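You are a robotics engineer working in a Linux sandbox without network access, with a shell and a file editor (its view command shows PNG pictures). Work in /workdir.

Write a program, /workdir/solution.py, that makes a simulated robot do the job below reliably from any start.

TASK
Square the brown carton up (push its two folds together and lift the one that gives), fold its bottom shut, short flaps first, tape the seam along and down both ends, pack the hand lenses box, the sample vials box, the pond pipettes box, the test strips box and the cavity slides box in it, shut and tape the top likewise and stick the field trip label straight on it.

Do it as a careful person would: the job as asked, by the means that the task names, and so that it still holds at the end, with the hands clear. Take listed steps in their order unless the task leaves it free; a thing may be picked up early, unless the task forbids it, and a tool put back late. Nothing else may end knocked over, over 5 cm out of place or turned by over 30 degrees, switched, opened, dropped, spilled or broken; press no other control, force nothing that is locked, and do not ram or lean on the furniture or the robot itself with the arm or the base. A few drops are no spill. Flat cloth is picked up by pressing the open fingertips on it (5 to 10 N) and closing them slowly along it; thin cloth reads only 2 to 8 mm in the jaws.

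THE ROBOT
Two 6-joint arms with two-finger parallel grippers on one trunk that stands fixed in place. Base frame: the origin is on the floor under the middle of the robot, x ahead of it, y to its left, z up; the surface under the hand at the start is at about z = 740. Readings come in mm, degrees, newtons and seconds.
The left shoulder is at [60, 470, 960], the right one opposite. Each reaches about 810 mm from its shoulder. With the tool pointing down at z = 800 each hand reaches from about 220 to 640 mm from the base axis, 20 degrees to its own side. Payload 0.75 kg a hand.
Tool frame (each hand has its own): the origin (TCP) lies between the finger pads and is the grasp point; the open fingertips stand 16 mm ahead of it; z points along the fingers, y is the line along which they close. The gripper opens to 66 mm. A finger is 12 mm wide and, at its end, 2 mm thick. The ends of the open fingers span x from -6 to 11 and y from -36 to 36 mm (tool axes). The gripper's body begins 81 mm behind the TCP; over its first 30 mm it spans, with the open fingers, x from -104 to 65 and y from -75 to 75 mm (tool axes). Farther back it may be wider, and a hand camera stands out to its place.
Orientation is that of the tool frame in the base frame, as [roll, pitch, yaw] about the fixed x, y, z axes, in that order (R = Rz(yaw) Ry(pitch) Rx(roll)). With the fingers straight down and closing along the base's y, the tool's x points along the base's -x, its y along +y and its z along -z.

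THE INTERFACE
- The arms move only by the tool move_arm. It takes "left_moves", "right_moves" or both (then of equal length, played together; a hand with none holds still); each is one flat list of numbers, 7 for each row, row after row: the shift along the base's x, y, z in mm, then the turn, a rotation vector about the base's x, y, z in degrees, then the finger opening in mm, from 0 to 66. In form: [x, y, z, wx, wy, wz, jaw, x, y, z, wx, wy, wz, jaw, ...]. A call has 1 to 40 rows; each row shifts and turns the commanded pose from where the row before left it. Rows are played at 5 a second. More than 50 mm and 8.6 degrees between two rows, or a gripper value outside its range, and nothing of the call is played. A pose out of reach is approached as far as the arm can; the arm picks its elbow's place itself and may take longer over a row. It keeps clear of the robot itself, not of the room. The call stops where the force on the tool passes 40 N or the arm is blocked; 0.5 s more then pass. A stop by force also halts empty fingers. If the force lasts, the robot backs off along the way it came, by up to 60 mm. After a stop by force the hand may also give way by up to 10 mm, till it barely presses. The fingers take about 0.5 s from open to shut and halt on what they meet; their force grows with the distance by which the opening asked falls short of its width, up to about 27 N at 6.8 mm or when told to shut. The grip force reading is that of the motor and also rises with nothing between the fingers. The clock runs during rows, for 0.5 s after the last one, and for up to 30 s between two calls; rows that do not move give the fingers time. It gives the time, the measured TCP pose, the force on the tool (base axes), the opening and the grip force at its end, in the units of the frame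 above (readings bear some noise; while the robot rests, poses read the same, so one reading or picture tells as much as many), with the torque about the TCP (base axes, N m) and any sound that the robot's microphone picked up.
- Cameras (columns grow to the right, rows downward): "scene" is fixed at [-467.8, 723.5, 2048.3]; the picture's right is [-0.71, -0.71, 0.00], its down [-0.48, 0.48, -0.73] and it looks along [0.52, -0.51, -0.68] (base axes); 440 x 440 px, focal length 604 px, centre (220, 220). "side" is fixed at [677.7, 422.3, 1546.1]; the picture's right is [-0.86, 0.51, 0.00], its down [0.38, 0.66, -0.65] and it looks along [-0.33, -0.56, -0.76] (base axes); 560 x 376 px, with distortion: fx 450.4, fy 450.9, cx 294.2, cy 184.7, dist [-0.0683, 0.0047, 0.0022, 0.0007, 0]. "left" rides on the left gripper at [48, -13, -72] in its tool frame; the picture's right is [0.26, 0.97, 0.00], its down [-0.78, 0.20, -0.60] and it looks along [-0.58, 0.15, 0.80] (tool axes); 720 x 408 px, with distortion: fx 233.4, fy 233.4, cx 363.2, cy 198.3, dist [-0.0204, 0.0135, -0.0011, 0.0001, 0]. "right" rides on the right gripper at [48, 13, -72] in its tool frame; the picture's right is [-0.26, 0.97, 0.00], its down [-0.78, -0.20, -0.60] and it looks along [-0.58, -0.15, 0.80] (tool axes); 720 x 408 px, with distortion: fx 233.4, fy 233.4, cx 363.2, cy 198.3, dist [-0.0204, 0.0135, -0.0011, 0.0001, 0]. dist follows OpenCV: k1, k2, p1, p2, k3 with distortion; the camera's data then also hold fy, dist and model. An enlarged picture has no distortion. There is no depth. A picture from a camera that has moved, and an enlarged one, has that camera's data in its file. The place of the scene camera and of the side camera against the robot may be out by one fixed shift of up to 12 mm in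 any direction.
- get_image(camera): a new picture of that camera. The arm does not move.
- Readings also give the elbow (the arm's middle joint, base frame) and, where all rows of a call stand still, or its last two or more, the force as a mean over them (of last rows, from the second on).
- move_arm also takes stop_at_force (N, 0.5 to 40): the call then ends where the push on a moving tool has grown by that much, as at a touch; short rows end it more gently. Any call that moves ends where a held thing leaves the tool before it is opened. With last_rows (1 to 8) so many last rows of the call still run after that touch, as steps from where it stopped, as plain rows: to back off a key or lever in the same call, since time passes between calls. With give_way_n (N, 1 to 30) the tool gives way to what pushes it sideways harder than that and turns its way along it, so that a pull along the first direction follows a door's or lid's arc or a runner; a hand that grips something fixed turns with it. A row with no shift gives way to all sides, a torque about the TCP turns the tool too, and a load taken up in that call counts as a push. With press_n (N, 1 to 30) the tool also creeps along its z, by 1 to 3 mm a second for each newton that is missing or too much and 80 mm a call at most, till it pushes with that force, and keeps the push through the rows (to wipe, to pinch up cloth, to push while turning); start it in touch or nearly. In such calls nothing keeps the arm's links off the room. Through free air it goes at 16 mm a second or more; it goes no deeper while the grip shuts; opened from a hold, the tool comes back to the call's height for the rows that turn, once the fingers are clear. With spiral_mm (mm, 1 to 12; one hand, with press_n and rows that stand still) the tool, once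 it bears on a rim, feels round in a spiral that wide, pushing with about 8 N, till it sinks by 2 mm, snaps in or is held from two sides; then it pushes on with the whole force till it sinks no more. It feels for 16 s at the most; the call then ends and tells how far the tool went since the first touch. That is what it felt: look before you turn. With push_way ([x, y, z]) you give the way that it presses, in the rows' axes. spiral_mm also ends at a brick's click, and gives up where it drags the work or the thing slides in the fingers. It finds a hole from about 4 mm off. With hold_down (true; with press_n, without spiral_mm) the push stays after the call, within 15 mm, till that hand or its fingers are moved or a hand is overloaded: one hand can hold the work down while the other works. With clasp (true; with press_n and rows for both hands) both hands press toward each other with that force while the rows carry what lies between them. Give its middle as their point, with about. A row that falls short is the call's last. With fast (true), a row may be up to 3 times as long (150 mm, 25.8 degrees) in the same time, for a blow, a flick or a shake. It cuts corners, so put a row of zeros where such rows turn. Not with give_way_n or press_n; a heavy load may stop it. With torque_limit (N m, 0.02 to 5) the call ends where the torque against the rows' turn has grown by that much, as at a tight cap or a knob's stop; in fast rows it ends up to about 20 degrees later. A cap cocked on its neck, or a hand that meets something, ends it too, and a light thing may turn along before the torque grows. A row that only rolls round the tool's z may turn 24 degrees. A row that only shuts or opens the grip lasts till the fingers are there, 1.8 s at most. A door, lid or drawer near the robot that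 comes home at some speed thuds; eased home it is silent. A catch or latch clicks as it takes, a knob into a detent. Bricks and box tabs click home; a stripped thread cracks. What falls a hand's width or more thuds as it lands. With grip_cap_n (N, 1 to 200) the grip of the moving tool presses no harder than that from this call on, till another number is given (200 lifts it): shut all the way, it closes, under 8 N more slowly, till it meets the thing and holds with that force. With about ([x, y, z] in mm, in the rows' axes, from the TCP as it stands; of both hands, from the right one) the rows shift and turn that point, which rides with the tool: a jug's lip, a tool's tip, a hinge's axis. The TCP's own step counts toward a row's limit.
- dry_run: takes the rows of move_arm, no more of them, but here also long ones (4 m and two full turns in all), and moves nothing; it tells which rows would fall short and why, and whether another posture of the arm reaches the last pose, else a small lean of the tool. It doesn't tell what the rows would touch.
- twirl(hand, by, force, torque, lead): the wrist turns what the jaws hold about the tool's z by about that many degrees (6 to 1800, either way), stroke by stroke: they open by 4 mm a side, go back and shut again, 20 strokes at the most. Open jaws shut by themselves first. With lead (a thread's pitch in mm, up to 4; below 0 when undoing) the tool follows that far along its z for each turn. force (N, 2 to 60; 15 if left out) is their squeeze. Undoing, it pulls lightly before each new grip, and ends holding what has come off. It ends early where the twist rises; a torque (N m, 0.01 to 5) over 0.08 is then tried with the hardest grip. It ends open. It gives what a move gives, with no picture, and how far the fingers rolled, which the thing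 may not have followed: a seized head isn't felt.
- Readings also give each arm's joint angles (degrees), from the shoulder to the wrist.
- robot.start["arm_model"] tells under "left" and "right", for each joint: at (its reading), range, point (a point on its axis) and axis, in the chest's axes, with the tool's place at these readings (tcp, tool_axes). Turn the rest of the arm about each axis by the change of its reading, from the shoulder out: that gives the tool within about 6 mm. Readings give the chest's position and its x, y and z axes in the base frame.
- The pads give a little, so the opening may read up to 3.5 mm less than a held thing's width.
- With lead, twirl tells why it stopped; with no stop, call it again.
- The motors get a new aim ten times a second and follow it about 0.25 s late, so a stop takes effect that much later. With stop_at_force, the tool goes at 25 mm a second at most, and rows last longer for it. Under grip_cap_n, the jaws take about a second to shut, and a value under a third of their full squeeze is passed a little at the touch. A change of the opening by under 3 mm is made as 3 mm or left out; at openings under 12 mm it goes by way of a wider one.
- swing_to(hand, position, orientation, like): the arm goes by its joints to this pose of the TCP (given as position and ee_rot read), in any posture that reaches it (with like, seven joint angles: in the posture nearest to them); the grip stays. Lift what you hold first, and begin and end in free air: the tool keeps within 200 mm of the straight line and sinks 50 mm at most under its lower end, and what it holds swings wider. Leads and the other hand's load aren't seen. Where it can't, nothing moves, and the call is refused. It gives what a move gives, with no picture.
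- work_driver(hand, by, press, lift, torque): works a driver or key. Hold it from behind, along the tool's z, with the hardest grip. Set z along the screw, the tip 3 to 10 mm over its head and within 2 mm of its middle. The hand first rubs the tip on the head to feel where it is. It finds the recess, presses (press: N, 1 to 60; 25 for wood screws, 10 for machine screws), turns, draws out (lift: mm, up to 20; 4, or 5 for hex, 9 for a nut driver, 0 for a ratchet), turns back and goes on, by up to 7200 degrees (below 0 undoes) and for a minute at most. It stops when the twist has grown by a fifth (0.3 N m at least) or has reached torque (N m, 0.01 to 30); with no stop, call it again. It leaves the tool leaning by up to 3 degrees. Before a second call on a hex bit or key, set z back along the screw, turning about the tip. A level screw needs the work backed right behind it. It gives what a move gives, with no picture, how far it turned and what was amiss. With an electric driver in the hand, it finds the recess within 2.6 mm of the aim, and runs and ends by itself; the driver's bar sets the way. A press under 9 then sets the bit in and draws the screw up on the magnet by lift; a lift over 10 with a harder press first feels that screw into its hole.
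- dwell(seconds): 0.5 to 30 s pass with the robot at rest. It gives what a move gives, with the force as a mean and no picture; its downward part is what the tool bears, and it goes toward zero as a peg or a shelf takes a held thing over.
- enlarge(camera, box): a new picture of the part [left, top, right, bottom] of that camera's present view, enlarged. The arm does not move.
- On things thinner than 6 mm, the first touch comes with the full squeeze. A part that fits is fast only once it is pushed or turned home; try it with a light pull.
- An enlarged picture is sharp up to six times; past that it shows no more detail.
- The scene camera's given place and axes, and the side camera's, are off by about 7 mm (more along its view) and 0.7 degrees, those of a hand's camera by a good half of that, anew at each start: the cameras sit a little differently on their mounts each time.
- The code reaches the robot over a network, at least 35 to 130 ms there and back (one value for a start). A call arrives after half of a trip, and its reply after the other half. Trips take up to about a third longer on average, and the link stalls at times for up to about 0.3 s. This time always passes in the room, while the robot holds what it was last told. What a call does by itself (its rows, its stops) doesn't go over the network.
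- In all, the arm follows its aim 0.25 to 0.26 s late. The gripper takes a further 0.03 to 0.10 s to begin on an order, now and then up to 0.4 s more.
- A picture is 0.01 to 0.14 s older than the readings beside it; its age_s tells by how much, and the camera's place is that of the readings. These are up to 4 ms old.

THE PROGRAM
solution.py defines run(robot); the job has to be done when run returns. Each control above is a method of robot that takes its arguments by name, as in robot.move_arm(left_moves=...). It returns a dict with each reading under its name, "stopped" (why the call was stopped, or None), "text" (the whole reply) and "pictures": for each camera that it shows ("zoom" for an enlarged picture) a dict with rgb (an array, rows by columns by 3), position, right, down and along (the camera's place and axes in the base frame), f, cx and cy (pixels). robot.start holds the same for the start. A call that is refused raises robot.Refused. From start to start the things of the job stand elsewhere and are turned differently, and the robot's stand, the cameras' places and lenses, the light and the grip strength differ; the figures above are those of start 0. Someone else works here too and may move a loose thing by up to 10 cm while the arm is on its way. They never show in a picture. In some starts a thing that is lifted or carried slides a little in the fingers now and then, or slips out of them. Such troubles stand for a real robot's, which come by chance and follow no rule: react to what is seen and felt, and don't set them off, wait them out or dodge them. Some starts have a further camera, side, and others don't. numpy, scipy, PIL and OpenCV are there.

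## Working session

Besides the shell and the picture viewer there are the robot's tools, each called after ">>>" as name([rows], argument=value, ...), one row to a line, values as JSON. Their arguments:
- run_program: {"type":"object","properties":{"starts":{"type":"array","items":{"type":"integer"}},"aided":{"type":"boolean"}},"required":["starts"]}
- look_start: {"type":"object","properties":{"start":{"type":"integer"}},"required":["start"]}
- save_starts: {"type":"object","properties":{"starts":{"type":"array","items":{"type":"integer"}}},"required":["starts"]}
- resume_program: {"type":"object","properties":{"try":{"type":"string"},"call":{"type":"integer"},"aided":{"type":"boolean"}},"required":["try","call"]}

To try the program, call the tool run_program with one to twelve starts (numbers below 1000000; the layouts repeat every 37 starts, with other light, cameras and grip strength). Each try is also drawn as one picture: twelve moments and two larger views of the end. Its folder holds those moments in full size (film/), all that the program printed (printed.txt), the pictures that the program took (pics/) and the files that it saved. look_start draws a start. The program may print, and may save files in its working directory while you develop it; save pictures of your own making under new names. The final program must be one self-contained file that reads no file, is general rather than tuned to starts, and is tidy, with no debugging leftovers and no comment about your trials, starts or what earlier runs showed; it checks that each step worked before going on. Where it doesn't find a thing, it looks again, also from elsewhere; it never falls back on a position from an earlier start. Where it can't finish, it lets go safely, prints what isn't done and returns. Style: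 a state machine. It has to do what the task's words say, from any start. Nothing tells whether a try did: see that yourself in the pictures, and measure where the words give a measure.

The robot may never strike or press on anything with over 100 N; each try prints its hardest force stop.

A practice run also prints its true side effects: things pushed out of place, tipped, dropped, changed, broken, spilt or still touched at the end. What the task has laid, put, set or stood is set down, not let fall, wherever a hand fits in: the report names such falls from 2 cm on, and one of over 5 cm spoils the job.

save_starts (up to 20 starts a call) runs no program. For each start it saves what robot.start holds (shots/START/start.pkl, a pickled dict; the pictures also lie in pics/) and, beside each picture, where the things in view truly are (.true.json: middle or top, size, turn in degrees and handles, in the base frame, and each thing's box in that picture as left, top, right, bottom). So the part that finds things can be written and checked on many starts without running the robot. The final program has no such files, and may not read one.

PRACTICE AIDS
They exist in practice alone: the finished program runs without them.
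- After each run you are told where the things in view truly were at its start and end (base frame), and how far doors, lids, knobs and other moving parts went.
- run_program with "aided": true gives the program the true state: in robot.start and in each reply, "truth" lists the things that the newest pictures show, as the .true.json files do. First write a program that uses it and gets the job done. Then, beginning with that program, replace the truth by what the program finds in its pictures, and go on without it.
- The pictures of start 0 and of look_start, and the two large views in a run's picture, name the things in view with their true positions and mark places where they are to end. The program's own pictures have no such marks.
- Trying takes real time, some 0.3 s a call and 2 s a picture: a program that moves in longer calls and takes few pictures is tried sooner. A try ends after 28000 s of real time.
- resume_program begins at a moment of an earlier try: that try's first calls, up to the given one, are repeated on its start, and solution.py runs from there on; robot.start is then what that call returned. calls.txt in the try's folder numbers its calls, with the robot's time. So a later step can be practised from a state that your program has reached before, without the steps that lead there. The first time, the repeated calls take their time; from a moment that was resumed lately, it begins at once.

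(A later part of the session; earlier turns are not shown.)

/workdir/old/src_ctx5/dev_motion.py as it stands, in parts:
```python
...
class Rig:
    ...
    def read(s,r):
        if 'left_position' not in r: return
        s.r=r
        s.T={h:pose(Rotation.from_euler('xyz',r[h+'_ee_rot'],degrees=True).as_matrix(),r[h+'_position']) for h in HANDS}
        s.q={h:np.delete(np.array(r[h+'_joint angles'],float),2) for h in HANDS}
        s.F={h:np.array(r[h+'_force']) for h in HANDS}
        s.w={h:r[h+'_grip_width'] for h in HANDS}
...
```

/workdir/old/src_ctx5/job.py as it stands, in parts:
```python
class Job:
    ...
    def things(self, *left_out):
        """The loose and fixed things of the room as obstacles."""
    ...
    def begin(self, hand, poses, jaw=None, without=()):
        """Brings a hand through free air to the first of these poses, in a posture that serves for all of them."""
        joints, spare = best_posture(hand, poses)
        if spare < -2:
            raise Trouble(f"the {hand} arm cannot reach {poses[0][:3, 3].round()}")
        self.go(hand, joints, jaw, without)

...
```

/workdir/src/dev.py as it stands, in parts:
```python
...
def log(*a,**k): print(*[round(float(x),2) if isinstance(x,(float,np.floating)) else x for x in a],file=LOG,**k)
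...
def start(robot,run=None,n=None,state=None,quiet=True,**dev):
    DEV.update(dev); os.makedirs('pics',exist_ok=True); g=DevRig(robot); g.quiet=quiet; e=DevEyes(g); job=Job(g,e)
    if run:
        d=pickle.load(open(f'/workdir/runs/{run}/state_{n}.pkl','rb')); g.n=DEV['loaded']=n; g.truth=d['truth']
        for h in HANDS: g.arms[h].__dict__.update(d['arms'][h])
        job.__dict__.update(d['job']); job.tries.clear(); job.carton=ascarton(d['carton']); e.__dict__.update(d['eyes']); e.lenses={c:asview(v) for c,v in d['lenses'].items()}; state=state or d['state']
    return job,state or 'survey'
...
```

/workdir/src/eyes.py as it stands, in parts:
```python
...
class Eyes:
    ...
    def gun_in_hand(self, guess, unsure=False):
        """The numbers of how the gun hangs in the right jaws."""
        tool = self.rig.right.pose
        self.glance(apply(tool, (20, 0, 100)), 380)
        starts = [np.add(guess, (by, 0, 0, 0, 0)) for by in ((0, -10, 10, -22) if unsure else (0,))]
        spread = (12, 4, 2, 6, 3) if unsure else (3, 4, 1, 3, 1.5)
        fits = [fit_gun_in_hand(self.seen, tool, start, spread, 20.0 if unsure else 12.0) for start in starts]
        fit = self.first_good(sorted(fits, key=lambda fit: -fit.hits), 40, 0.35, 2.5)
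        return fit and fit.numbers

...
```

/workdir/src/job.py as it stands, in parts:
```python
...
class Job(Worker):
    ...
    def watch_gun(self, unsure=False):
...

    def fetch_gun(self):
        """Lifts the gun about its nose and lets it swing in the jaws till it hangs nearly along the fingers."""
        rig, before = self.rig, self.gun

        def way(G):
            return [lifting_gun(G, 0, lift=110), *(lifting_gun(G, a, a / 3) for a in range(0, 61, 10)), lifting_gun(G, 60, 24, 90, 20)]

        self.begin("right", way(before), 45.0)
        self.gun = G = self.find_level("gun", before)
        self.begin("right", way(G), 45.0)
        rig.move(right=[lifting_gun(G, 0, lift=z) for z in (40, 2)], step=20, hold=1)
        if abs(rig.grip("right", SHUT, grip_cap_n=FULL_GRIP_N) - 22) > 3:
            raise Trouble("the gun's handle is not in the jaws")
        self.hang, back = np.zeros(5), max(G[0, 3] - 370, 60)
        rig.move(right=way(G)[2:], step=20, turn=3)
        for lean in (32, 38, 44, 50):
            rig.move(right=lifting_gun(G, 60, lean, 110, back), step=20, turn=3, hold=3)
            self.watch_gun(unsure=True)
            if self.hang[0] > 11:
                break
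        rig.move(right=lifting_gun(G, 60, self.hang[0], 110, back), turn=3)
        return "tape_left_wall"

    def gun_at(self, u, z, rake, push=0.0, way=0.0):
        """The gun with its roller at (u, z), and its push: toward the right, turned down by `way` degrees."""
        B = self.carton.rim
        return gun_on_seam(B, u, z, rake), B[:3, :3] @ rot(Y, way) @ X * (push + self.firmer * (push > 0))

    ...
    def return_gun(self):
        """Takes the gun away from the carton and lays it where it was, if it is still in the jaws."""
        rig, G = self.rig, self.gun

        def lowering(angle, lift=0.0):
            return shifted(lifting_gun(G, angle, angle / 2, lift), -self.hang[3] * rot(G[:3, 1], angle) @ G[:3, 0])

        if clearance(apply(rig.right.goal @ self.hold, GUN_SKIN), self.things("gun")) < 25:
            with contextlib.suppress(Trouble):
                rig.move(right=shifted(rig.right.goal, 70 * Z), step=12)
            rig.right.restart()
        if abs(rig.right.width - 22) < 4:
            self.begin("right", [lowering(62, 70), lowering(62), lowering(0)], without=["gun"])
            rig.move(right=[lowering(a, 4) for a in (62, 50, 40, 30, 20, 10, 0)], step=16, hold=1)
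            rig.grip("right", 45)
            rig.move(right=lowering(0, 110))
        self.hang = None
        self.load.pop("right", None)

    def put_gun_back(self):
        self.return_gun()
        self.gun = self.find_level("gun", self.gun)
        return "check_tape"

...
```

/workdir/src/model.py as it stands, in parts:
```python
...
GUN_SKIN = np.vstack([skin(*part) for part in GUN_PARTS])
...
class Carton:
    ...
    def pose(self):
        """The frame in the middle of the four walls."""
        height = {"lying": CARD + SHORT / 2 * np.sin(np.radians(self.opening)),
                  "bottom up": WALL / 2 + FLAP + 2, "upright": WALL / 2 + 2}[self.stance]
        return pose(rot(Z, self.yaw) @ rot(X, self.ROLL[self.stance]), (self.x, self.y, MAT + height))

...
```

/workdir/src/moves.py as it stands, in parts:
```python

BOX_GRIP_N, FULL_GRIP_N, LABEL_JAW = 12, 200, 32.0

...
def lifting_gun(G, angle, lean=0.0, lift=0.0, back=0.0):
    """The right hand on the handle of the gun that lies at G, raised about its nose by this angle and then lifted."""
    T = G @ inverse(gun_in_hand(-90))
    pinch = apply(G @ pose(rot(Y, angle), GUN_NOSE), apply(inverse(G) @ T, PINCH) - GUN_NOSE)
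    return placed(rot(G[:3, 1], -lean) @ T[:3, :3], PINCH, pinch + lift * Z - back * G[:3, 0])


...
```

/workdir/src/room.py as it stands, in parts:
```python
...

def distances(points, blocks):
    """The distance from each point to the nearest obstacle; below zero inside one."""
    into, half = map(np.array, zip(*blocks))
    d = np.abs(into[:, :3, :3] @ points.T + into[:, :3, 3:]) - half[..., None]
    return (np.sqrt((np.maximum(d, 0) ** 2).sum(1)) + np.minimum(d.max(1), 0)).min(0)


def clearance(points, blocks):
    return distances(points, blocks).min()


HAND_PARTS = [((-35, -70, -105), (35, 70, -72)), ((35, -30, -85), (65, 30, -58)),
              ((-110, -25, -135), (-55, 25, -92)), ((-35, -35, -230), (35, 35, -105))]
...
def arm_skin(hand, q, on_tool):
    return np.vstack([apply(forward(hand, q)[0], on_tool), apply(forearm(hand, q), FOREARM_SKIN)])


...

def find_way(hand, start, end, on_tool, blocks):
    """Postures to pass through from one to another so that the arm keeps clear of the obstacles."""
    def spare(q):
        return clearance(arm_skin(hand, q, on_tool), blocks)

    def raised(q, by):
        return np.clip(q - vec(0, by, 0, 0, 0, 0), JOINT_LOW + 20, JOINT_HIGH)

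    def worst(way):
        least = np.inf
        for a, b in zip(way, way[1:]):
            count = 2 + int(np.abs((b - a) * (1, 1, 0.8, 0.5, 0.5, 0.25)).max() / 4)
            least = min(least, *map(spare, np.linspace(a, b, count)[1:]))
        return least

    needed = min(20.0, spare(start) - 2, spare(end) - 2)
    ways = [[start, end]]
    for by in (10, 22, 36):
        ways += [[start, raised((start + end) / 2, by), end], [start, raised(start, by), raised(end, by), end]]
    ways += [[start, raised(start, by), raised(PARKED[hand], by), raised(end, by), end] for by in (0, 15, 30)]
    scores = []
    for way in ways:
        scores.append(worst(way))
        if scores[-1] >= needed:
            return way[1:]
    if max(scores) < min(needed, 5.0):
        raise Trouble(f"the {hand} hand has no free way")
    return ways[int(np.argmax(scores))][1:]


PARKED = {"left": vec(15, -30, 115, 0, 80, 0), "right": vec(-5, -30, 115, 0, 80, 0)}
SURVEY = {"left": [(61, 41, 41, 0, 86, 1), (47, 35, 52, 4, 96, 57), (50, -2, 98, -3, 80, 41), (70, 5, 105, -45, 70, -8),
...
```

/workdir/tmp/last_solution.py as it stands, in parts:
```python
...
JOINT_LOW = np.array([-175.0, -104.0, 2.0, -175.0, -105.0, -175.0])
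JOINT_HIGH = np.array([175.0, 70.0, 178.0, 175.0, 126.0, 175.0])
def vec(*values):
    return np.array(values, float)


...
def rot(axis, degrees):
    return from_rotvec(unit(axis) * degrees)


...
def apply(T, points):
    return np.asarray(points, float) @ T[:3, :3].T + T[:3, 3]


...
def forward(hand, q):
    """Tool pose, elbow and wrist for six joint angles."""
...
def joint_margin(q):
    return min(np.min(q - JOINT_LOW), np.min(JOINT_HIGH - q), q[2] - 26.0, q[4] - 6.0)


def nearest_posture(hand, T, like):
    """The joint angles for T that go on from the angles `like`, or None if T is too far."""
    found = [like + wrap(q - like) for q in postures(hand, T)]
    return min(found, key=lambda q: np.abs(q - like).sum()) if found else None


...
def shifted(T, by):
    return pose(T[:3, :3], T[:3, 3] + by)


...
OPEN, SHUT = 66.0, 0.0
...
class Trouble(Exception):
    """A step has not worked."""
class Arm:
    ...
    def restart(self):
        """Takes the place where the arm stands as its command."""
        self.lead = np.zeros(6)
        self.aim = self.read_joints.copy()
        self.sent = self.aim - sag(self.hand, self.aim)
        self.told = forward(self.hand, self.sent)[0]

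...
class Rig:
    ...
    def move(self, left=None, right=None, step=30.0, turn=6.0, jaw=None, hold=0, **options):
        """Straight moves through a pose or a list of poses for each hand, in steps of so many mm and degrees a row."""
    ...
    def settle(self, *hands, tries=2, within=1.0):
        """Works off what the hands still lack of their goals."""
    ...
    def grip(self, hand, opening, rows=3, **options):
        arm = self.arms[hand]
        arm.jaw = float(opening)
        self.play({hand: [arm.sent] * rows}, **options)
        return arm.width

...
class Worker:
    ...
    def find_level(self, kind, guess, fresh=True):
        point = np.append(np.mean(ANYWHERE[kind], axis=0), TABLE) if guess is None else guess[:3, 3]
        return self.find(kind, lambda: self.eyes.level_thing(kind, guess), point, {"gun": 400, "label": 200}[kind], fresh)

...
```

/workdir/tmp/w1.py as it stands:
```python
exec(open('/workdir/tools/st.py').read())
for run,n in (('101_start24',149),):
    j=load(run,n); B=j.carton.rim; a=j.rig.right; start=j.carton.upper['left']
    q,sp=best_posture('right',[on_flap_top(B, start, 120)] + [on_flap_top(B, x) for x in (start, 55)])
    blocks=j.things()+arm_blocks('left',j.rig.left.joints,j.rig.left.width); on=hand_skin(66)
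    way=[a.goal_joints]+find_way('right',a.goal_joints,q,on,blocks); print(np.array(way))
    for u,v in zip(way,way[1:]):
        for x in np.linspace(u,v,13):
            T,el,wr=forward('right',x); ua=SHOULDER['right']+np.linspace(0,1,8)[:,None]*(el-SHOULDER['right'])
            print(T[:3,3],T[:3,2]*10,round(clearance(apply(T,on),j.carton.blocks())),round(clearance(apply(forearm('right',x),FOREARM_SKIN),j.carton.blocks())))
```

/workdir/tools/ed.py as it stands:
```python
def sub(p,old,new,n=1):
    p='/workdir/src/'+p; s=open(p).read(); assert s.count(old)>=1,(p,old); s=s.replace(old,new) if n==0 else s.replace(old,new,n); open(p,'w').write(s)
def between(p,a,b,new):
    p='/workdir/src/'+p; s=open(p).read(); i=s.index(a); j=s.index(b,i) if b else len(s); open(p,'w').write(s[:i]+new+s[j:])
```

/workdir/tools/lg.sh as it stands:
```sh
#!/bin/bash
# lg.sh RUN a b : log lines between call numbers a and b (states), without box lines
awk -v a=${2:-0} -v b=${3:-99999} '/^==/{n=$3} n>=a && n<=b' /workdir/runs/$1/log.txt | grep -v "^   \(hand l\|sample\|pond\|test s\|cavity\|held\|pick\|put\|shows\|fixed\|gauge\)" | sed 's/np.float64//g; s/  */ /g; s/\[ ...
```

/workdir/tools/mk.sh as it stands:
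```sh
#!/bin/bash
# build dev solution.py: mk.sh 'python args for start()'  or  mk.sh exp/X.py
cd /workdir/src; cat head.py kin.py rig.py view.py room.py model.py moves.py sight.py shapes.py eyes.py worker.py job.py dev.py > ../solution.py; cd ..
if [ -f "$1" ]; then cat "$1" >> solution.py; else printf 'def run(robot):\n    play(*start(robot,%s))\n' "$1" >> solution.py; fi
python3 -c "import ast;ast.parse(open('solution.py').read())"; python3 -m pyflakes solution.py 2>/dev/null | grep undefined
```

```bash
cd /workdir; W=150 tools/lg.sh 106_start16; cat runs/106_start16/printed.txt | tail -5
```

```text
 red tape gun #434 LRscsi 273 0.92 d0.9 [521.7 -518.4 769. 10.8] | err [0.7 -0.8 0. -0.1] 
 hang #444 LRscsi 374 0.58 d0.6 [8. 0.1 0.5 6.3 4.6] | true [7.7 0.7] roller err [-2.2 0.2 0.6]
cap 22 21.8 20.3
 hang #449 LRscsi 434 0.71 d0.5 [27.4 -0.3 0.5 3. 5.8] | true [27. 0.4] roller err [-3.4 0.2 -1.2]
cap 18 21.8 20.4
 hang #454 LRscsi 437 0.72 d0.6 [27.5 -0.4 0.5 2.6 5.9] | true [26.5 -0.3] roller err [-1.9 1.8 -1.8]
cap 15 21.8 15.7
 hang #459 LRscsi 433 0.72 d0.6 [27.5 -0.4 0.4 2.5 5.8] | true [26.4 0.2] roller err [-1.6 -0.2 -2.6]
cap 12 21.9 12.9
 hang #464 LRscsi 424 0.71 d0.5 [32.5 -0.2 0.4 2.6 5.6] | true [31.6 0.4] roller err [-2.4 0.2 -1.9]
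cap 10 21.9 9.7
 hang #469 LRscsi 423 0.70 d0.5 [35.7 -0.4 0.6 2.4 5.3] | true [35.3 0.1] roller err [-3. 0.7 -0.9]
cap 200 21.8 33.0
 hang #474 LRscsi 422 0.71 d0.5 [35.8 -0.4 0.5 2.5 5.4] | true [35. 0.6] roller err [-2.2 -1.4 -2.2]
476 t546 r p[487.8 -544.9 886.7] e[36.8 5.3 113.7] F[-3. 1. -1.] w0.0 stopped in row 15 (right hand): the held thing left the tool; the commanded pose
    self.play(sent, **options)
    ~~~~~~~~~^^^^^^^^^^^^^^^^^
  File "solution.py", line 300, in play
    raise Trouble(f"a move fell short: {why}")
<run_path>.Trouble: a move fell short: stopped in row 15 (right hand): the held thing left the tool; the commanded pose is now the measured one
```

```bash
cd /workdir; cat > tmp/e1.py <<'EOF'
exec(open('/workdir/tools/ed.py').read())
between('job.py','    def fetch_gun(self):','    def gun_at(','''    def lift_gun(self, rearward):
        """Lifts the gun about its nose with a light grip, so that it swings in the jaws till it hangs well for taping."""
        rig = self.rig

        def way(G):
            G, back = G @ pose(None, -rearward * X), max(G[0, 3] - 370, 60)
            return [*(lifting_gun(G, 0, lift=z) for z in (110, 40, 2)), *(lifting_gun(G, a, a / 3) for a in range(10, 61, 10)),
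                    lifting_gun(G, 60, 20, 32), *(lifting_gun(G, 60, lean, 110, back) for lean in (24, 32, 40, 48))]

        self.begin("right", way(self.gun), 45.0)
        self.gun = self.find_level("gun", self.gun)
        poses = way(self.gun)
        self.begin("right", poses, 45.0)
        rig.move(right=poses[1:3], step=20, hold=1)
        rig.settle("right", tries=1, within=2.0)
        if abs(rig.grip("right", SHUT, rows=6, grip_cap_n=GUN_SWING_N) - 22) > 3:
            raise Trouble("the gun's handle is not in the jaws")
        self.hang = vec(14, 0, 0, 0, 0)
        rig.move(right=poses[3:9], step=20, turn=3)
        rig.move(right=poses[9], step=5)
        rig.move(right=poses[10], step=12, turn=2)
        for T in poses[11:]:
            rig.move(right=T, turn=1.5, hold=3)
            self.watch_gun(unsure=True)
            if self.hang[0] > 17:
                break
        rig.grip("right", SHUT, rows=6, grip_cap_n=FULL_GRIP_N)
        self.watch_gun()

    def fetch_gun(self):
        for rearward in (4, 8, 6):
            self.lift_gun(rearward)
            if 12 < self.hang[0] < 33:
                return "tape_left_wall"
            self.return_gun()
        raise Trouble("the gun does not hang well in the jaws")

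''')
between('job.py','        def lowering(angle','        self.hang = None\n','''        last_lean = max(self.hang[0] + 20, 20)
        first = 90 + self.hang[0] - last_lean

        def lowering(angle, lift=0.0):
            T = lifting_gun(G, angle, last_lean * angle / first, lift)
            return shifted(T, -self.hang[3] * rot(G[:3, 1], angle) @ G[:3, 0])

        if clearance(apply(rig.right.goal @ self.hold, GUN_SKIN), self.things("gun")) < 25:
            with contextlib.suppress(Trouble):
                rig.move(right=shifted(rig.right.goal, 70 * Z), step=12)
            rig.right.restart()
        if abs(rig.right.width - 22) < 4:
            self.begin("right", [lowering(first, 70), lowering(first), lowering(0)], without=["gun"])
            rig.move(right=lowering(first, 14), step=16)
            rig.move(right=[lowering(a, 4) for a in np.linspace(first, 0, 8)], step=14, hold=1)
            rig.grip("right", 45)
            rig.move(right=lowering(0, 110))
''')
sub('job.py','''        rig, G = self.rig, self.gun

        last_lean''','''        rig, G = self.rig, self.gun
        last_lean''')
sub('job.py','last_lean','lean',0)
sub('moves.py','BOX_GRIP_N, FULL_GRIP_N, LABEL_JAW = 12, 200, 32.0','BOX_GRIP_N, GUN_SWING_N, FULL_GRIP_N, LABEL_JAW = 12, 15, 200, 32.0')
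sub('eyes.py','(0, -10, 10, -22) if unsure','(0, -12, 12, -26, -42) if unsure')
EOF
python3 tmp/e1.py; cat > exp/t2.py <<'EOF'
def run(robot):
    job,state=start(robot,'101_start16',429,halt=0)
    for k in range(2):
        job.fetch_gun(); log('sq',job.rig.right.squeeze)
        job.put_gun_back()
EOF
tools/mk.sh exp/t2.py
```

```text
(no output)
```

>>> resume_program(try="101_start16", call=429, aided=true)

```text
start 16: the program ran to its end; ended at 579 s after 62 calls; force stops 0; side effects: pond box back bottom is still touched; pond box front bottom is still touched; picture: runs/107_start16/film.png
truly, at the start (base frame, mm): brown carton middle [469.0, -143.0, 743.0], turned -76.0 degrees; hand lenses box middle [455.0, 65.0, 756.0], turned 73.0 degrees; brown carton inside top [431.0, -153.0, 815.0], turned -76.0 degrees; sample vials box middle [407.0, 191.0, 757.0], turned -102.0 degrees; pond pipettes box middle [648.0, 90.0, 754.0], turned -134.0 degrees; test strips box middle [357.0, 71.0, 753.0], turned -47.0 degrees; cavity slides box middle [529.0, 150.0, 751.0], turned 174.0 degrees; field trip label middle [663.0, -109.0, 815.0], turned -89.0 degrees; brown carton back bottom flap middle [425.0, -299.0, 752.0], turned to 0.0 degrees (shut 90.0, open 0.0); brown carton front bottom flap middle [390.0, -164.0, 743.0], turned to 0.0 degrees (shut 90.0, open 0.0); brown carton back wall middle [504.0, -279.0, 752.0], turned to 178.0 degrees (shut 90.0, open 0.0); brown carton left bottom flap middle [385.0, -129.0, 750.0], turned to 0.0 degrees (shut 90.0, open 0.0); brown carton right bottom flap middle [438.0, -332.0, 746.0], turned to -0.0 degrees (shut 90.0, open 0.0); brown carton left wall middle [460.0, -109.0, 750.0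], turned to 2.0 degrees (shut 90.0, open 0.0); brown carton right wall middle [513.0, -313.0, 746.0], turned to 2.0 degrees (shut 90.0, open 0.0); brown carton back top flap middle [583.0, -259.0, 752.0], turned to 0.0 degrees (shut 90.0, open 0.0)
truly, at the end (base frame, mm): brown carton middle [299.0, -158.0, 858.0], turned -87.0 degrees; hand lenses box middle [336.0, 311.0, 756.0], turned 150.0 degrees; brown carton inside top [371.0, -155.0, 898.0], turned -87.0 degrees; sample vials box middle [407.0, 191.0, 757.0], turned -102.0 degrees; pond pipettes box middle [461.0, 387.0, 754.0], turned 54.0 degrees; test strips box middle [499.0, 269.0, 753.0], turned -24.0 degrees; cavity slides box middle [522.0, 153.0, 751.0], turned 174.0 degrees; field trip label middle [663.0, -109.0, 815.0], turned -89.0 degrees; brown carton front bottom flap middle [335.0, -156.0, 904.0], turned to 90.0 degrees (shut 90.0, open 0.0); brown carton back bottom flap middle [407.0, -159.0, 904.0], turned to 89.6 degrees (shut 90.0, open 0.0); brown carton left bottom flap middle [366.0, -87.0, 900.0], turned to 89.7 degrees (shut 90.0, open 0.0); brown carton right bottom flap middle [376.0, -229.0, 900.0], turned to 89.7 degrees (shut 90.0, open 0.0); brown carton back wall middle [443.0, -158.0, 858.0], turned to 92.8 degrees (shut 90.0, open 0.0); brown carton left wall middle [366.0, -51.0, 858.0], turned to 87.2 degrees (shut 90.0, open 0.0); brown carton right wall middle [376.0, -265.0, 858.0], turned to 87.2 degrees (shut 90.0, open 0.0); red tape gun middle [539.0, -528.0, 769.0], turned 10.0 degrees
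truly, parts that move: brown carton back bottom flap turns from 90 (shut) to 0 (open) degrees: 0 at the start, 0 to 89.6 on the way, 89.6 at the end; brown carton front bottom flap turns from 90 (shut) to 0 (open) degrees: 0 at the start, 0 to 90 on the way, 90 at the end; brown carton back wall turns from 90 (shut) to 0 (open) degrees: 178 at the start, 92.8 to 178 on the way, 92.8 at the end; brown carton left bottom flap turns from 90 (shut) to 0 (open) degrees: 0 at the start, 0 to 89.7 on the way, 89.7 at the end; brown carton right bottom flap turns from 90 (shut) to 0 (open) degrees: -0 at the start, -0 to 89.7 on the way, 89.7 at the end; brown carton left wall turns from 90 (shut) to 0 (open) degrees: 2 at the start, 2 to 87.2 on the way, 87.2 at the end; brown carton right wall turns from 90 (shut) to 0 (open) degrees: 2 at the start, 2 to 87.2 on the way, 87.2 at the end; brown carton back top flap turns from 90 (shut) to 0 (open) degrees: 0 at the start, 0 to 0 on the way, 0 at the end
```

```bash
cd /workdir; W=150 tools/lg.sh 107_start16
```

```text
 red tape gun #434 LRscsi 276 0.90 d0.9 [521.9 -518. 769. 10.8] | err [0.9 -0.5 0. -0.1] 
 hang #446 LRscsi 413 0.72 d0.6 [23.1 -0.6 0.5 2.5 5.6] | true [22.8 -0.5] roller err [-3.5 1.9 -1.1]
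 hang #451 LRscsi 410 0.72 d0.5 [23.2 -0.6 0.6 2.4 6.1] | true [22.7 0.1] roller err [-3.1 -0.3 -2. ]
sq 31.4
 red tape gun #460 LRscsi 264 0.88 d1.0 [528. -524.1 769. 11.4] | err [1.1 0.5 0. 0.5] 
 red tape gun #465 LRscsi 251 0.88 d1.0 [528.2 -524.3 769. 11.2] | err [1.2 0.3 0. 0.3] 
 hang #477 LRscsi 410 0.72 d0.6 [23.5 -0.7 0.6 3.8 5.1] | true [22.6 0.4] roller err [-1.2 -1.3 -2.7]
 hang #482 LRscsi 407 0.70 d0.5 [23.8 -1. 0.8 4.1 5.3] | true [22.4 0.1] roller err [0.6 -2.3 -3.3]
sq 31.8
 red tape gun #491 LRscsi 262 0.89 d1.0 [533.3 -527.1 769. 9.4] | err [1.3 0.6 0. -0.4] 
```

```bash
cd /workdir; grep -n "distances(" src/*.py | grep -v "^src/room"; cat > tmp/e1.py <<'EOF'
exec(open('/workdir/tools/ed.py').read())
between('room.py','def distances(','HAND_PARTS','''def distances(points, blocks):
    """The distance from each obstacle (rows) to each point; below zero inside one."""
    into, half = map(np.array, zip(*blocks))
    d = np.abs(into[:, :3, :3] @ points.T + into[:, :3, 3:]) - half[..., None]
    return np.sqrt((np.maximum(d, 0) ** 2).sum(1)) + np.minimum(d.max(1), 0)


def clearance(points, blocks):
    return distances(points, blocks).min()


''')
between('room.py','def find_way(','PARKED = ','''def detours(hand, start, end):
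    """Ways from one posture to another, the plainest first."""
    def raised(q, by):
        return np.clip(q - vec(0, by, 0, 0, 0, 0), JOINT_LOW + 20, JOINT_HIGH)

    def backed(q, back, up):
        T = forward(hand, q)[0]
        other = nearest_posture(hand, shifted(T, up * Z - back * T[:3, 2]), q)
        return other if other is not None and joint_margin(other) > 0 else q

    for back, up in ((0, 0), (0, 70), (70, 20), (110, 70)):
        a, b = backed(start, back, up), backed(end, back, up)
        yield [start, a, b, end]
        for by in (10, 22, 36):
            yield [start, a, raised((a + b) / 2, by), b, end]
            yield [start, a, raised(a, by), raised(b, by), b, end]
        for by in (0, 15, 30):
            yield [start, a, raised(a, by), raised(PARKED[hand], by), raised(b, by), b, end]


def find_way(hand, start, end, on_tool, blocks):
    """Postures to pass through so that the arm keeps 25 mm from each obstacle, or less near an end that lies close to it."""
    def spare(q):
        return distances(arm_skin(hand, q, on_tool), blocks).min(1)

    ends = [(forward(hand, q)[0][:3, 3], spare(q) - 3) for q in (start, end)]

    def lack(q):
        at = forward(hand, q)[0][:3, 3]
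        needed = np.minimum(*(room + 0.2 * np.linalg.norm(at - place) for place, room in ends))
        return (np.minimum(needed, 25) - spare(q)).max()

    best, least = None, 18.0
    for way in detours(hand, start, end):
        way, worst = [b for a, b in zip(way, way[1:]) if np.abs(b - a).max() > 0.01] or [end], -np.inf
        steps = (q for a, b in zip([start] + way, way)
                 for q in np.linspace(a, b, 2 + int(np.abs((b - a) * (1, 1, 0.8, 0.5, 0.5, 0.25)).max() / 2))[1:])
        for q in steps:
            worst = max(worst, lack(q))
            if worst >= least:
                break
        else:
            best, least = way, worst
        if least <= 0:
            break
    if best is None:
        raise Trouble(f"the {hand} hand has no free way")
    if least > 0: log("   tight way", hand, least)  # dev
    return best


''')
sub('job.py','''step=14, hold=1)
            rig.grip("right", 45)''','''step=14, hold=1)
            rig.settle("right", tries=1, within=3.0)
            rig.grip("right", 45)''')
EOF
python3 tmp/e1.py; grep -n "distances(" src/*.py
```

```text
src/sight.py:189:            shown *= distances(points + (z - height) * Z, taken) > 3
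src/sight.py:191:            away = distances(patch @ rot(Z, yaw), blocks).reshape(len(near), -1)
src/room.py:16:def distances(points, blocks):
src/room.py:24:    return distances(points, blocks).min()
src/room.py:84:        return distances(arm_skin(hand, q, on_tool), blocks).min(1)
src/sight.py:189:            shown *= distances(points + (z - height) * Z, taken) > 3
src/sight.py:191:            away = distances(patch @ rot(Z, yaw), blocks).reshape(len(near), -1)
```

```bash
cd /workdir; cat > tmp/e1.py <<'EOF'
exec(open('/workdir/tools/ed.py').read())
sub('sight.py','taken) > 3','taken).min(0) > 3')
sub('sight.py','blocks).reshape(len(near), -1)','blocks).min(0).reshape(len(near), -1)')
sub('room.py','''        needed = np.minimum(*(room + 0.2 * np.linalg.norm(at - place) for place, room in ends))
        return (np.minimum(needed, 25) - spare(q)).max()

    best, least = None, 18.0''','''        needed = np.minimum(*(np.minimum(room + 0.2 * np.linalg.norm(at - place), 25) for place, room in ends))
        return ((needed - spare(q)) / np.maximum(needed - 6, 3)).max()

    best, least = None, 1.0''')
sub('room.py','''    def lack(q):
''','''    def lack(q):
        """Zero with all the room that is needed, one with the least that will do."""
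''')
EOF
python3 tmp/e1.py; python3 tmp/w1.py | cut -c1-100 | head -60; cat tools/fakes.sh; cat tools/fake.py
```

```text
[[-12.8  27.4 129.3  73.6  84.   22.9]
 [-12.8  -8.6 129.3  73.6  84.   22.9]
 [ 56.3  -8.9  56.    1.3  95.   55.9]
 [ 56.3  27.1  56.    1.3  95.   55.9]]
[ 362.  -343.2  882. ] [-0.   9.8 -2.1] 57 226
[ 365.6 -344.   896.1] [ 0.1  9.8 -2.2] 57 227
[ 368.5 -344.7  910.3] [ 0.2  9.7 -2.3] 57 228
[ 370.7 -345.2  924.7] [ 0.3  9.7 -2.4] 57 229
[ 372.1 -345.5  939.1] [ 0.5  9.7 -2.5] 56 230
[ 372.8 -345.6  953.6] [ 0.6  9.6 -2.6] 55 233
[ 372.8 -345.6  968.2] [ 0.7  9.6 -2.6] 55 235
[ 372.  -345.4  982.7] [ 0.9  9.6 -2.7] 55 236
[ 370.5 -345.1  997.1] [ 1.   9.6 -2.8] 57 239
[ 368.2 -344.6 1011.5] [ 1.2  9.5 -2.8] 60 242
[ 365.2 -343.9 1025.7] [ 1.3  9.5 -2.9] 65 246
[ 361.5 -343.1 1039.7] [ 1.4  9.5 -2.9] 72 250
[ 357.1 -342.1 1053.5] [ 1.6  9.4 -3. ] 80 255
[ 357.1 -342.1 1053.5] [ 1.6  9.4 -3. ] 80 255
[ 351.8 -320.7 1064.5] [ 0.4  9.2 -3.8] 78 248
[ 346.  -301.2 1076.1] [-0.6  8.8 -4.7] 81 246
[ 340.1 -283.2 1089. ] [-1.3  8.2 -5.6] 89 250
[ 334.2 -266.3 1103.7] [-1.6  7.4 -6.5] 102 261
[ 328.1 -250.3 1120.5] [-1.7  6.7 -7.3] 118 279
[ 321.7 -234.9 1140. ] [-1.4  6.  -7.9] 138 301
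[ 314.4 -220.2 1162.3] [-0.9  5.4 -8.4] 161 316
[ 305.8 -206.4 1187.5] [-0.2  5.  -8.6] 184 332
[ 295.6 -194.  1215.5] [ 0.7  4.8 -8.7] 210 347
[ 283.3 -183.7 1245.9] [ 1.6  4.8 -8.6] 239 359
[ 269.1 -176.2 1278.4] [ 2.4  4.9 -8.4] 270 366
[ 253.3 -172.4 1312.2] [ 3.2  5.2 -7.9] 303 367
[ 253.3 -172.4 1312.2] [ 3.2  5.2 -7.9] 303 367
[ 263.2 -157.5 1293.2] [ 3.   4.9 -8.2] 285 355
[ 272.6 -143.4 1273.2] [ 2.7  4.5 -8.5] 266 343
[ 281.4 -130.2 1252.4] [ 2.5  4.1 -8.8] 247 330
[ 289.6 -117.9 1230.8] [ 2.2  3.8 -9. ] 227 317
[ 297.2 -106.6 1208.4] [ 2.   3.4 -9.2] 207 304
[ 304.   -96.3 1185.3] [ 1.7  3.  -9.4] 187 291
[ 310.2  -87.  1161.7] [ 1.4  2.5 -9.6] 167 278
[ 315.8  -78.7 1137.5] [ 1.1  2.1 -9.7] 146 264
[ 320.6  -71.5 1112.7] [ 0.9  1.7 -9.8] 126 250
[ 324.6  -65.4 1087.6] [ 0.6  1.3 -9.9] 103 236
[ 328.   -60.4 1062.1] [  0.3   0.8 -10. ] 79 221
[ 330.6  -56.5 1036.4] [ -0.    0.4 -10. ] 57 206
#!/bin/bash
cd /workdir; A=(${@:-$(seq 0 36)}); n=$((${#A[@]}/2))
(python3 tools/fake.py ${A[@]:0:$n} > tmp/f1.txt 2>&1 & python3 tools/fake.py ${A[@]:$n} > tmp/f2.txt 2>&1; wait); cat tmp/f1.txt tmp/f2.txt | grep -E "^[0-9 ]|Error" | cut -c1-170; cat tmp/f1.txt tmp/f2.txt | grep -c "job is done"
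# offline dry run of the job with perfect tracking: fake.py START...
import sys; exec(open('/workdir/tools/lib.py').read()); sys.path.insert(0,'/workdir/tools'); from lay import truth
V=len(sys.argv)==2; log=print if V else lambda *a,**k:0; GIVE=GIVE*0; FRICTION=FRICTION*0
class Fake:
    class Refused(Exception): pass
    def __init__(s):
        s.q={h:PARKED[h].copy() for h in HANDS}; s.T={h:forward(h,s.q[h])[0] for h in HANDS}; s.jaw={h:66 for h in HANDS}; s.t=0; s.w=2.3; s.start=s.reply(); s.reset()
    def reset(s): s.m={h:(99,999) for h in HANDS}
    def reply(s):
        r={'stopped':None,'time_s':s.t,'pictures':{}}
        for h in HANDS:
            q=s.q[h]+sag(h,s.q[h]); T=forward(h,q)[0]
            r.update({h+'_ee_rot':Rotation.from_matrix(T[:3,:3]).as_euler('xyz',degrees=True),h+'_position':T[:3,3],h+'_joint angles':np.insert(q,2,0),h+'_force':np.zeros(3),h+'_grip_width':max(s.jaw[h],s.w),h+'_gripper_force':0})
        return r
    def move_arm(s,**k):
        for h in HANDS:
            for r in np.reshape(k.get(h+'_moves',[]),(-1,7)):
                assert np.linalg.norm(r[:3])<=50 and np.linalg.norm(r[3:6])<=8.6,r
                s.T[h]=pose(from_rotvec(r[3:6])@s.T[h][:3,:3],s.T[h][:3,3]+r[:3]); s.q[h]=nearest_posture(h,s.T[h],s.q[h]); s.jaw[h]=r[6]
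                s.m[h]=np.minimum(s.m[h],(joint_margin(s.q[h]),clearance(apply(s.T[h],HAND_SKIN),JOB.things('carton','gun',*[c[0] for c in JOB.carried.values()]))))
        s.t+=.2*max(len(k.get(h+'_moves',[]))/7 for h in HANDS)+.6
        return s.reply()
P=lambda t:pose(rot(Z,t['yaw']),t['centre'])
class FakeEyes:
    def carton(s,g,anywhere=False,**k):
        if not anywhere: return g
        c=TR.get('brown carton',dict(yaw=-90,centre=(400,-140,743))); return Carton('lying',*apply(P(c),(70,0,0))[:2],c['yaw'],2)
    def box(s,name,g,hid):
        if sys._getframe(4).f_code.co_name=='turn_box':
            a=wrap(bearing('left',g[:3,3])-yaw_of(g),180); print(START,'turned',name,g[:2,3],round(a)); g=shifted(g@pose(rot(Z,a*.65)),15*heading(bearing('left',g[:3,3])))
        ROB.w=BOXES[name][1]-1; return g if g is not None else P(TR.get(name+' box',dict(yaw=0,centre=(450,400,755))))
    def level_thing(s,kind,g):
        ROB.w=22 if kind=='gun' else 0
        return g if g is not None else P(TR.get({'gun':'red tape gun','label':'field trip label'}[kind],dict(yaw=10,centre=(420,-560,769))))
    def mat(s,c): return pose(None,(EDGES_.get(START,214)+178,-200,741))
    def gun_in_hand(s,*a,**k): return vec(14,0,0,0,0)
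    def label_in_hand(s,h,p): return p
    def label_at(s,L): return L if L[2,3]>825 else None
    def box_shows(s,*a): return True
    def __getattr__(s,n): return lambda *a,**k:None
def peek(*a): pass
trace_gun=peek_label=peek_box=peek
def failed(job,state,t): print(START,'TROUBLE',state,t); raise Stop
def mark(job,state):
    if V or min(m[0] for m in ROB.m.values())<0 or min(m[1] for m in ROB.m.values())<0: print(START,getattr(job,'prev',''),{h:np.round(m) for h,m in ROB.m.items()},'t%.0f'%ROB.t)
    ROB.reset(); job.prev=state
    if state!='tape_seam' and state!='put_gun_back': ROB.w=2.3
EDGES_=json.load(open('/workdir/tools/edges.json')) if os.path.exists('/workdir/tools/edges.json') else {}; EDGES_={int(k):v for k,v in EDGES_.items()}
if __name__=='__main__':
    for START in map(int,sys.argv[1:]):
        TR=truth(START); ROB=Fake(); JOB=Job(Rig(ROB),FakeEyes())
        try: JOB.run()
        except Stop: pass
```

```bash
cd /workdir; sed -i "s/def gun_in_hand(s,\*a,\*\*k): return vec(14,0,0,0,0)/def gun_in_hand(s,*a,**k): return vec(23,0,0,0,0)/; s/if state!='tape_seam' and state!='put_gun_back'/if not state.startswith('tape_') and state!='put_gun_back'/" tools/fake.py; (tools/fakes.sh > tmp/fk.txt 2>&1 &) ; cat src/sight.py | sed -n 1,196p; grep -n "def fit_carton" -A48 src/shapes.py
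```

```text
# Hue and its leeway (degrees), and the least saturation in plain light and in glare, in the plane of
# log(red / green) and log(green / blue).
PAINTS = {"card": (58, 34, 0.21, 0.21), "tape": (66, 16, 0.72, 0.72), "red": (3, 24, 0.3, 0.22), "mat": (-132, 40, 0.13, 0.13),
          "hand lenses": (150, 30, 0.27, 0.25), "sample vials": (85, 13, 0.27, 0.2), "pond pipettes": (50, 22, 0.33, 0.17),
          "test strips": (-62, 32, 0.25, 0.14), "cavity slides": (-126, 28, 0.3, 0.17)}
TABLE_TINT = vec(-0.06, 0.08)
EDGES = np.array([s for s in itertools.product((-1, 0, 1), repeat=3) if s.count(0) == 1], float)


def ramp(values, low, high):
    return np.clip((values - low) / (high - low), 0, 1).astype(np.float32)


def tint_of(rgb):
    return -np.diff(np.log(rgb + np.float32(8)), axis=-1)


def colour_cast(views):
    """A camera's cast, from how it shows the bare table."""
    spots = np.array([(x, y, TABLE) for x in range(290, 700, 15) for y in range(-660, 420, 15)])
    seen = np.vstack([sample(view.rgb, pixels[view.sees(pixels)]) for view in views for pixels in [view.project(spots)]])
    tints = tint_of(seen[(seen.min(1) > 105) & (seen.max(1) < 245)]) - TABLE_TINT
    tints = tints[np.linalg.norm(tints, axis=1) < 0.25]
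    return np.median(tints, axis=0) if len(tints) > 50 else np.zeros(2)


def paint(view, name):
    """How much each pixel has the colour of this name, from 0 to 1."""
    if name not in view.paints:
        smooth = cv2.GaussianBlur(view.rgb.astype(np.float32), (0, 0), 0.7)
        a, b = np.moveaxis(tint_of(smooth) - view.cast, -1, 0)
        strength, light = np.hypot(a, b), smooth.max(-1)
        if name == "robot":
            found = ramp(strength, 0.22, 0.14) * ramp(light, 125, 95) * (1 - paint(view, "mat") * ramp(light, 50, 70))
        elif name == "white":
            found = ramp(smooth.min(-1), 115, 175)
        elif name == "stripe":
            found = ramp(smooth.min(-1), 90, 130) * ramp(b - a, 0.1, 0.04) * ramp(strength, 0.2, 0.12)
        elif name == "dark":
            found = ramp(light, 150, 110) * ramp(strength, 0.4, 0.3)
        else:
            hue, leeway, plain, glaring = PAINTS[name]
            least = plain + (glaring - plain) * ramp(light, 205, 240)
            off = np.abs(wrap(np.degrees(np.arctan2(b, a)) - hue))
            found = ramp(off, leeway * 1.25, leeway * 0.75) * ramp(strength, least * 0.7, least * 1.4)
        view.paints[name] = found
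    return view.paints[name]


def moved(blocks, T):
    return [(into @ inverse(T), half) for into, half in blocks]


def first_hit(eye, points, blocks):
    """How far along each ray from the eye through a point it meets a block: 1 at the point, infinite if never."""
    if not len(blocks):
        return np.full(len(points), np.inf)
    into, half = map(np.array, zip(*blocks))
    start = (into[:, :3, :3] @ eye + into[:, :3, 3])[..., None]
    way = into[:, :3, :3] @ (points - eye).T + 1e-9
    a, b = (-half[..., None] - start) / way, (half[..., None] - start) / way
    enter, leave = np.minimum(a, b).max(1), np.maximum(a, b).min(1)
    return np.where((enter < leave) & (enter > 0), enter, np.inf).min(0)


def outline(view, own, hiding, spacing):
    """Points on the outline that blocks have in a view: their block, their place in it and in the room, and the way out."""
    into, half = map(np.array, zip(*own))
    eye = into[:, :3, :3] @ view.eye + into[:, :3, 3]
    part, edge = np.nonzero((EDGES * eye[:, None] > half[:, None]).sum(2) == 1)
    along = 1 - np.abs(EDGES[edge])
    counts = np.round(2 * (half[part] * along).sum(1) / spacing).astype(int)
    shares = np.concatenate([(np.arange(n) + 0.5) / max(n, 1) * 2 - 1 for n in counts] + [[]])
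    part, edge, along = (np.repeat(a, counts, axis=0) for a in (part, edge, along))
    local = (EDGES[edge] + along * shares[:, None]) * half[part]
    out = np.cross(along, local - eye[part])
    out *= (np.sign((out * local).sum(1)) / np.linalg.norm(out, axis=1))[:, None]
    points = np.einsum("nji,nj->ni", into[part, :3, :3], local - into[part, :3, 3])
    out = np.einsum("nji,nj->ni", into[part, :3, :3], out)
    keep = view.sees(view.project(points), 4) & (first_hit(view.eye, points - out, hiding) > 0.995)
    for beyond in (1.0, 5.0):
        keep &= np.isinf(first_hit(view.eye, points + beyond * out, own))
    return part[keep], local[keep], points[keep], out[keep]


def find_edges(view, name, points, out, reach):
    """How far out from each point the paint ends, whether it does, and whether the robot is in the way."""
    grain = np.median(np.linalg.norm(points - view.eye, axis=1)) / view.f
    step = max(reach / 24, 0.5 * grain, 0.25)
    wide = int(np.ceil(max(3.5, 2.5 * grain) / step))
    steps = (np.arange(-wide - int(reach / step), wide + int(reach / step)) + 0.5) * step
    pixels = view.project(points[:, None] + steps[:, None] * out[:, None])

    def means(values):
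        sums = np.pad(np.cumsum(values, axis=1), ((0, 0), (1, 0)))
        runs = (sums[:, wide:] - sums[:, :-wide]) / wide
        return runs[:, :-wide], runs[:, wide:]

    inside, outside = means(sample(paint(view, name), pixels))
    blind = ~view.sees(pixels) | (name != "white" and sample(paint(view, "robot"), pixels) > 0.5)
    covered = np.maximum(*means(blind)) > 0.45
    offsets = steps[wide - 1:len(steps) - wide] + step / 2
    drop = (inside - outside) * ~covered
    rows, best = np.arange(len(points)), (drop * (1 - 0.4 * (offsets / reach) ** 2)).argmax(1)
    found = (drop[rows, best] > 0.2 + 0.25 * inside[rows, best]) & (best > 0) & (best < len(offsets) - 1)
    return offsets[best], found, ~found & covered[:, len(offsets) // 2], grain


class Fit:
    """The numbers with which a shape's outlines best meet those in the pictures.

    shape(numbers) lists the parts, each as the name of a paint, its blocks and the blocks that may hide them.
    """

    def __init__(self, views, shape, guess, spread, reach=20.0, spacing=7.0):
        self.views, self.shape, self.spacing = views, shape, spacing
        self.guess, self.spread = np.array(guess, float), np.array(spread, float)
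        self.numbers = self.guess.copy()
        while reach > 4:
            self.improve(reach)
            reach *= 0.62
        self.improve(4.0)
        self.improve(3.5)

    def improve(self, reach):
        size, parts = len(self.numbers), self.shape(self.numbers)
        nudged = [self.shape(self.numbers + d) for d in np.eye(size) * 0.05]
        rows, misses, noise, looked = [np.zeros((0, size + 2 * len(self.views)))], [[]], [[]], 0
        for k, (name, own, hiding) in enumerate(parts):
            frames = np.linalg.inv([[into for into, _ in other[k][1]] for other in nudged])
            for j, view in enumerate(self.views):
                part, local, points, out = outline(view, own, hiding, self.spacing)
                if len(points) < 3:
                    continue
                offsets, found, covered, grain = find_edges(view, name, points, out, reach)
                after = np.einsum("knij,nj->kni", frames[..., :3, :3][:, part], local) + frames[..., :3, 3][:, part]
                row = np.zeros((len(points), rows[0].shape[1]))
                row[:, :size] = ((after - points) * out).sum(2).T / 0.05
                row[:, size + 2 * j:size + 2 * j + 2] = out @ view.place[:3, :2] * view.doubt
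                rows.append(row[found])
                misses.append(offsets[found])
                noise.append(np.full(found.sum(), np.hypot(1.5, 1.5 * grain)))
                looked += np.sum(~covered)
        J, misses, noise = np.vstack(rows), np.concatenate(misses), np.concatenate(noise)
        prior = np.concatenate([self.spread, np.ones(2 * len(self.views))]) ** -2.0
        pull = np.pad(self.guess - self.numbers, (0, 2 * len(self.views))) * prior
        change = np.zeros(len(prior))
        for scale in np.geomspace(reach, max(reach / 6, 1.0), 5):
            weights = 1 / (1 + ((misses - J @ change) / scale) ** 2) ** 2 / noise ** 2
            normal = J.T @ (J * weights[:, None]) + np.diag(prior)
            change = np.linalg.solve(normal, J.T @ (misses * weights) + pull)
        self.numbers = self.numbers + change[:size]
        self.doubts = np.sqrt(np.diag(np.linalg.inv(normal)))[:size]
        self.hits = int(np.sum(np.abs(misses - J @ change) < 2.2))
        self.share, self.score = self.hits / max(looked, 1), 3 * self.hits - 2 * looked


def cover(views, name, points, hiding=()):
    """How much of this paint the views show at each point, and how many of them see the point."""
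    total, weight = np.zeros(len(points)), np.zeros(len(points))
    for view in views:
        pixels = view.project(points)
        seen = view.sees(pixels) & (first_hit(view.eye, points, hiding) > 0.999)
        sight = seen * ramp(view.f / np.linalg.norm(points - view.eye, axis=1), 0.15, 0.6)
        if name != "dark":
            sight = sight * (1 - sample(paint(view, "robot"), pixels))
        total, weight = total + sight * sample(paint(view, name), pixels), weight + sight
    return total / np.maximum(weight, 1e-6), weight


def search(views, parts, yaws, low, high, cell=5.0, taken=()):
    """The level place between two corners where flat patches of paint best show; with it, how well they do.

    Each part is a paint, a height, the blocks that have the paint, and how much it counts.
    """
    xs, ys = (np.arange(a, b, cell) for a, b in zip(low, high))
    floor = np.stack(np.meshgrid(xs, ys, indexing="ij"), -1).reshape(-1, 2)
    radius = max(np.linalg.norm(into[:2, 3]) + np.linalg.norm(half[:2]) for part in parts for into, half in part[2]) + 15
    near = np.arange(-int(radius / cell), int(radius / cell) + 1) * cell
    patch = np.stack(np.meshgrid(near, near, [0.0], indexing="ij"), -1).reshape(-1, 3)
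    scores = np.zeros((len(yaws), len(xs), len(ys)))
    for name, height, blocks, counts in parts:
        points = np.column_stack([floor, np.full(len(floor), height)])
        share, weight = cover(views, name, points)
        shown = share * weight / (weight + 0.3)
        for z in (height, TABLE + 5) if taken else ():
            shown *= distances(points + (z - height) * Z, taken).min(0) > 3
        for score, yaw in zip(scores, yaws):
            away = distances(patch @ rot(Z, yaw), blocks).min(0).reshape(len(near), -1)
            inside, ring = away <= 0, (away > 3) & (away < 15)
            kernel = inside / inside.sum() - 0.5 * ring / ring.sum()
            score += counts * cv2.filter2D(shown.reshape(len(xs), -1), -1, kernel, borderType=cv2.BORDER_CONSTANT)
    k, i, j = np.unravel_index(scores.argmax(), scores.shape)
    return vec(xs[i], ys[j], yaws[k]), scores.max()
87:def fit_carton(views, guess, reach=20.0, hiding=(), spread=(20, 20, 10), opening=0.0, flaps=(0, 0, 0, 0)):
88-    """Fits the carton's place and, as far as they are given a spread, its opening and its upper flaps."""
89-    spreads = np.array([*spread, opening, *flaps], float)
90-    free = spreads > 0
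91-    every = np.array([guess.x, guess.y, guess.yaw, guess.opening, *guess.flaps[guess.end]])
92-
93-    def carton(numbers):
94-        every[free] = numbers
95-        return guess.but(**dict(zip(("x", "y", "yaw", "opening"), every))).with_flaps(every[4:])
96-
97-    fit = Fit(views, lambda numbers: [("card", panel_blocks(carton(numbers)), list(hiding))], every[free], spreads[free], reach)
98-    fit.carton = carton(fit.numbers)
99-    return fit
100-
101-
102-def search_carton(views, guess, low, high, yaws):
103-    height = guess.pose[2, 3]
104-    corners = guess.but(x=0, y=0, yaw=0).corners()
105-    half = np.ptp(corners, axis=0) / 2 if guess.stance == "lying" else vec(LONG, SHORT, WALL) / 2 + CARD
106-    at, _ = search(views, [("card", height, [block(HERE, -half, half)], 1.0)], yaws, low, high, cell=8.0)
107-    return guess.but(**dict(zip(("x", "y", "yaw"), at)))
108-
109-
110-def likeliest_flaps(views, guess):
111-    """The carton with each upper flap at the angle at which its outline shows best."""
112-    def showing(carton, side):
113-        blocks = dict(zip(carton.panels(), panel_blocks(carton)))
114-        flap, score = list(blocks).index((side, carton.end)), 0.0
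115-        for view in views:
116-            part, _, points, out = outline(view, list(blocks.values()), [], 7.0)
117-            if np.sum(part == flap) > 2:
118-                _, found, covered, _ = find_edges(view, "card", points[part == flap], out[part == flap], 7.0)
119-                score += found.sum() - 0.7 * np.sum(~found & ~covered)
120-        return score
121-
122-    for k in (0, 2, 1, 3):
123-        angles = guess.flaps[guess.end]
124-        tried = [guess.with_flaps(np.where(np.arange(4) == k, a, angles)) for a in [angles[k], *range(-70, 91, 10)]]
125-        scores = [showing(carton, SIDES[k]) for carton in tried]
126-        if max(scores) > scores[0] + 8:
127-            guess = tried[int(np.argmax(scores))]
128-    return guess
129-
130-
131-def fit_gun_in_hand(views, tool, guess, spread, reach):
132-    """Fits how the gun hangs in the jaws: its swing, its pitch, its twist and how far it has slid along and across."""
133-    def shape(numbers):
134-        G = tool @ gun_in_hand(*numbers)
135-        red, roll, plate = (moved(blocks, G) for blocks in (GUN_HANDLE + GUN_HUB, GUN_ROLL, GUN_PLATE))
```

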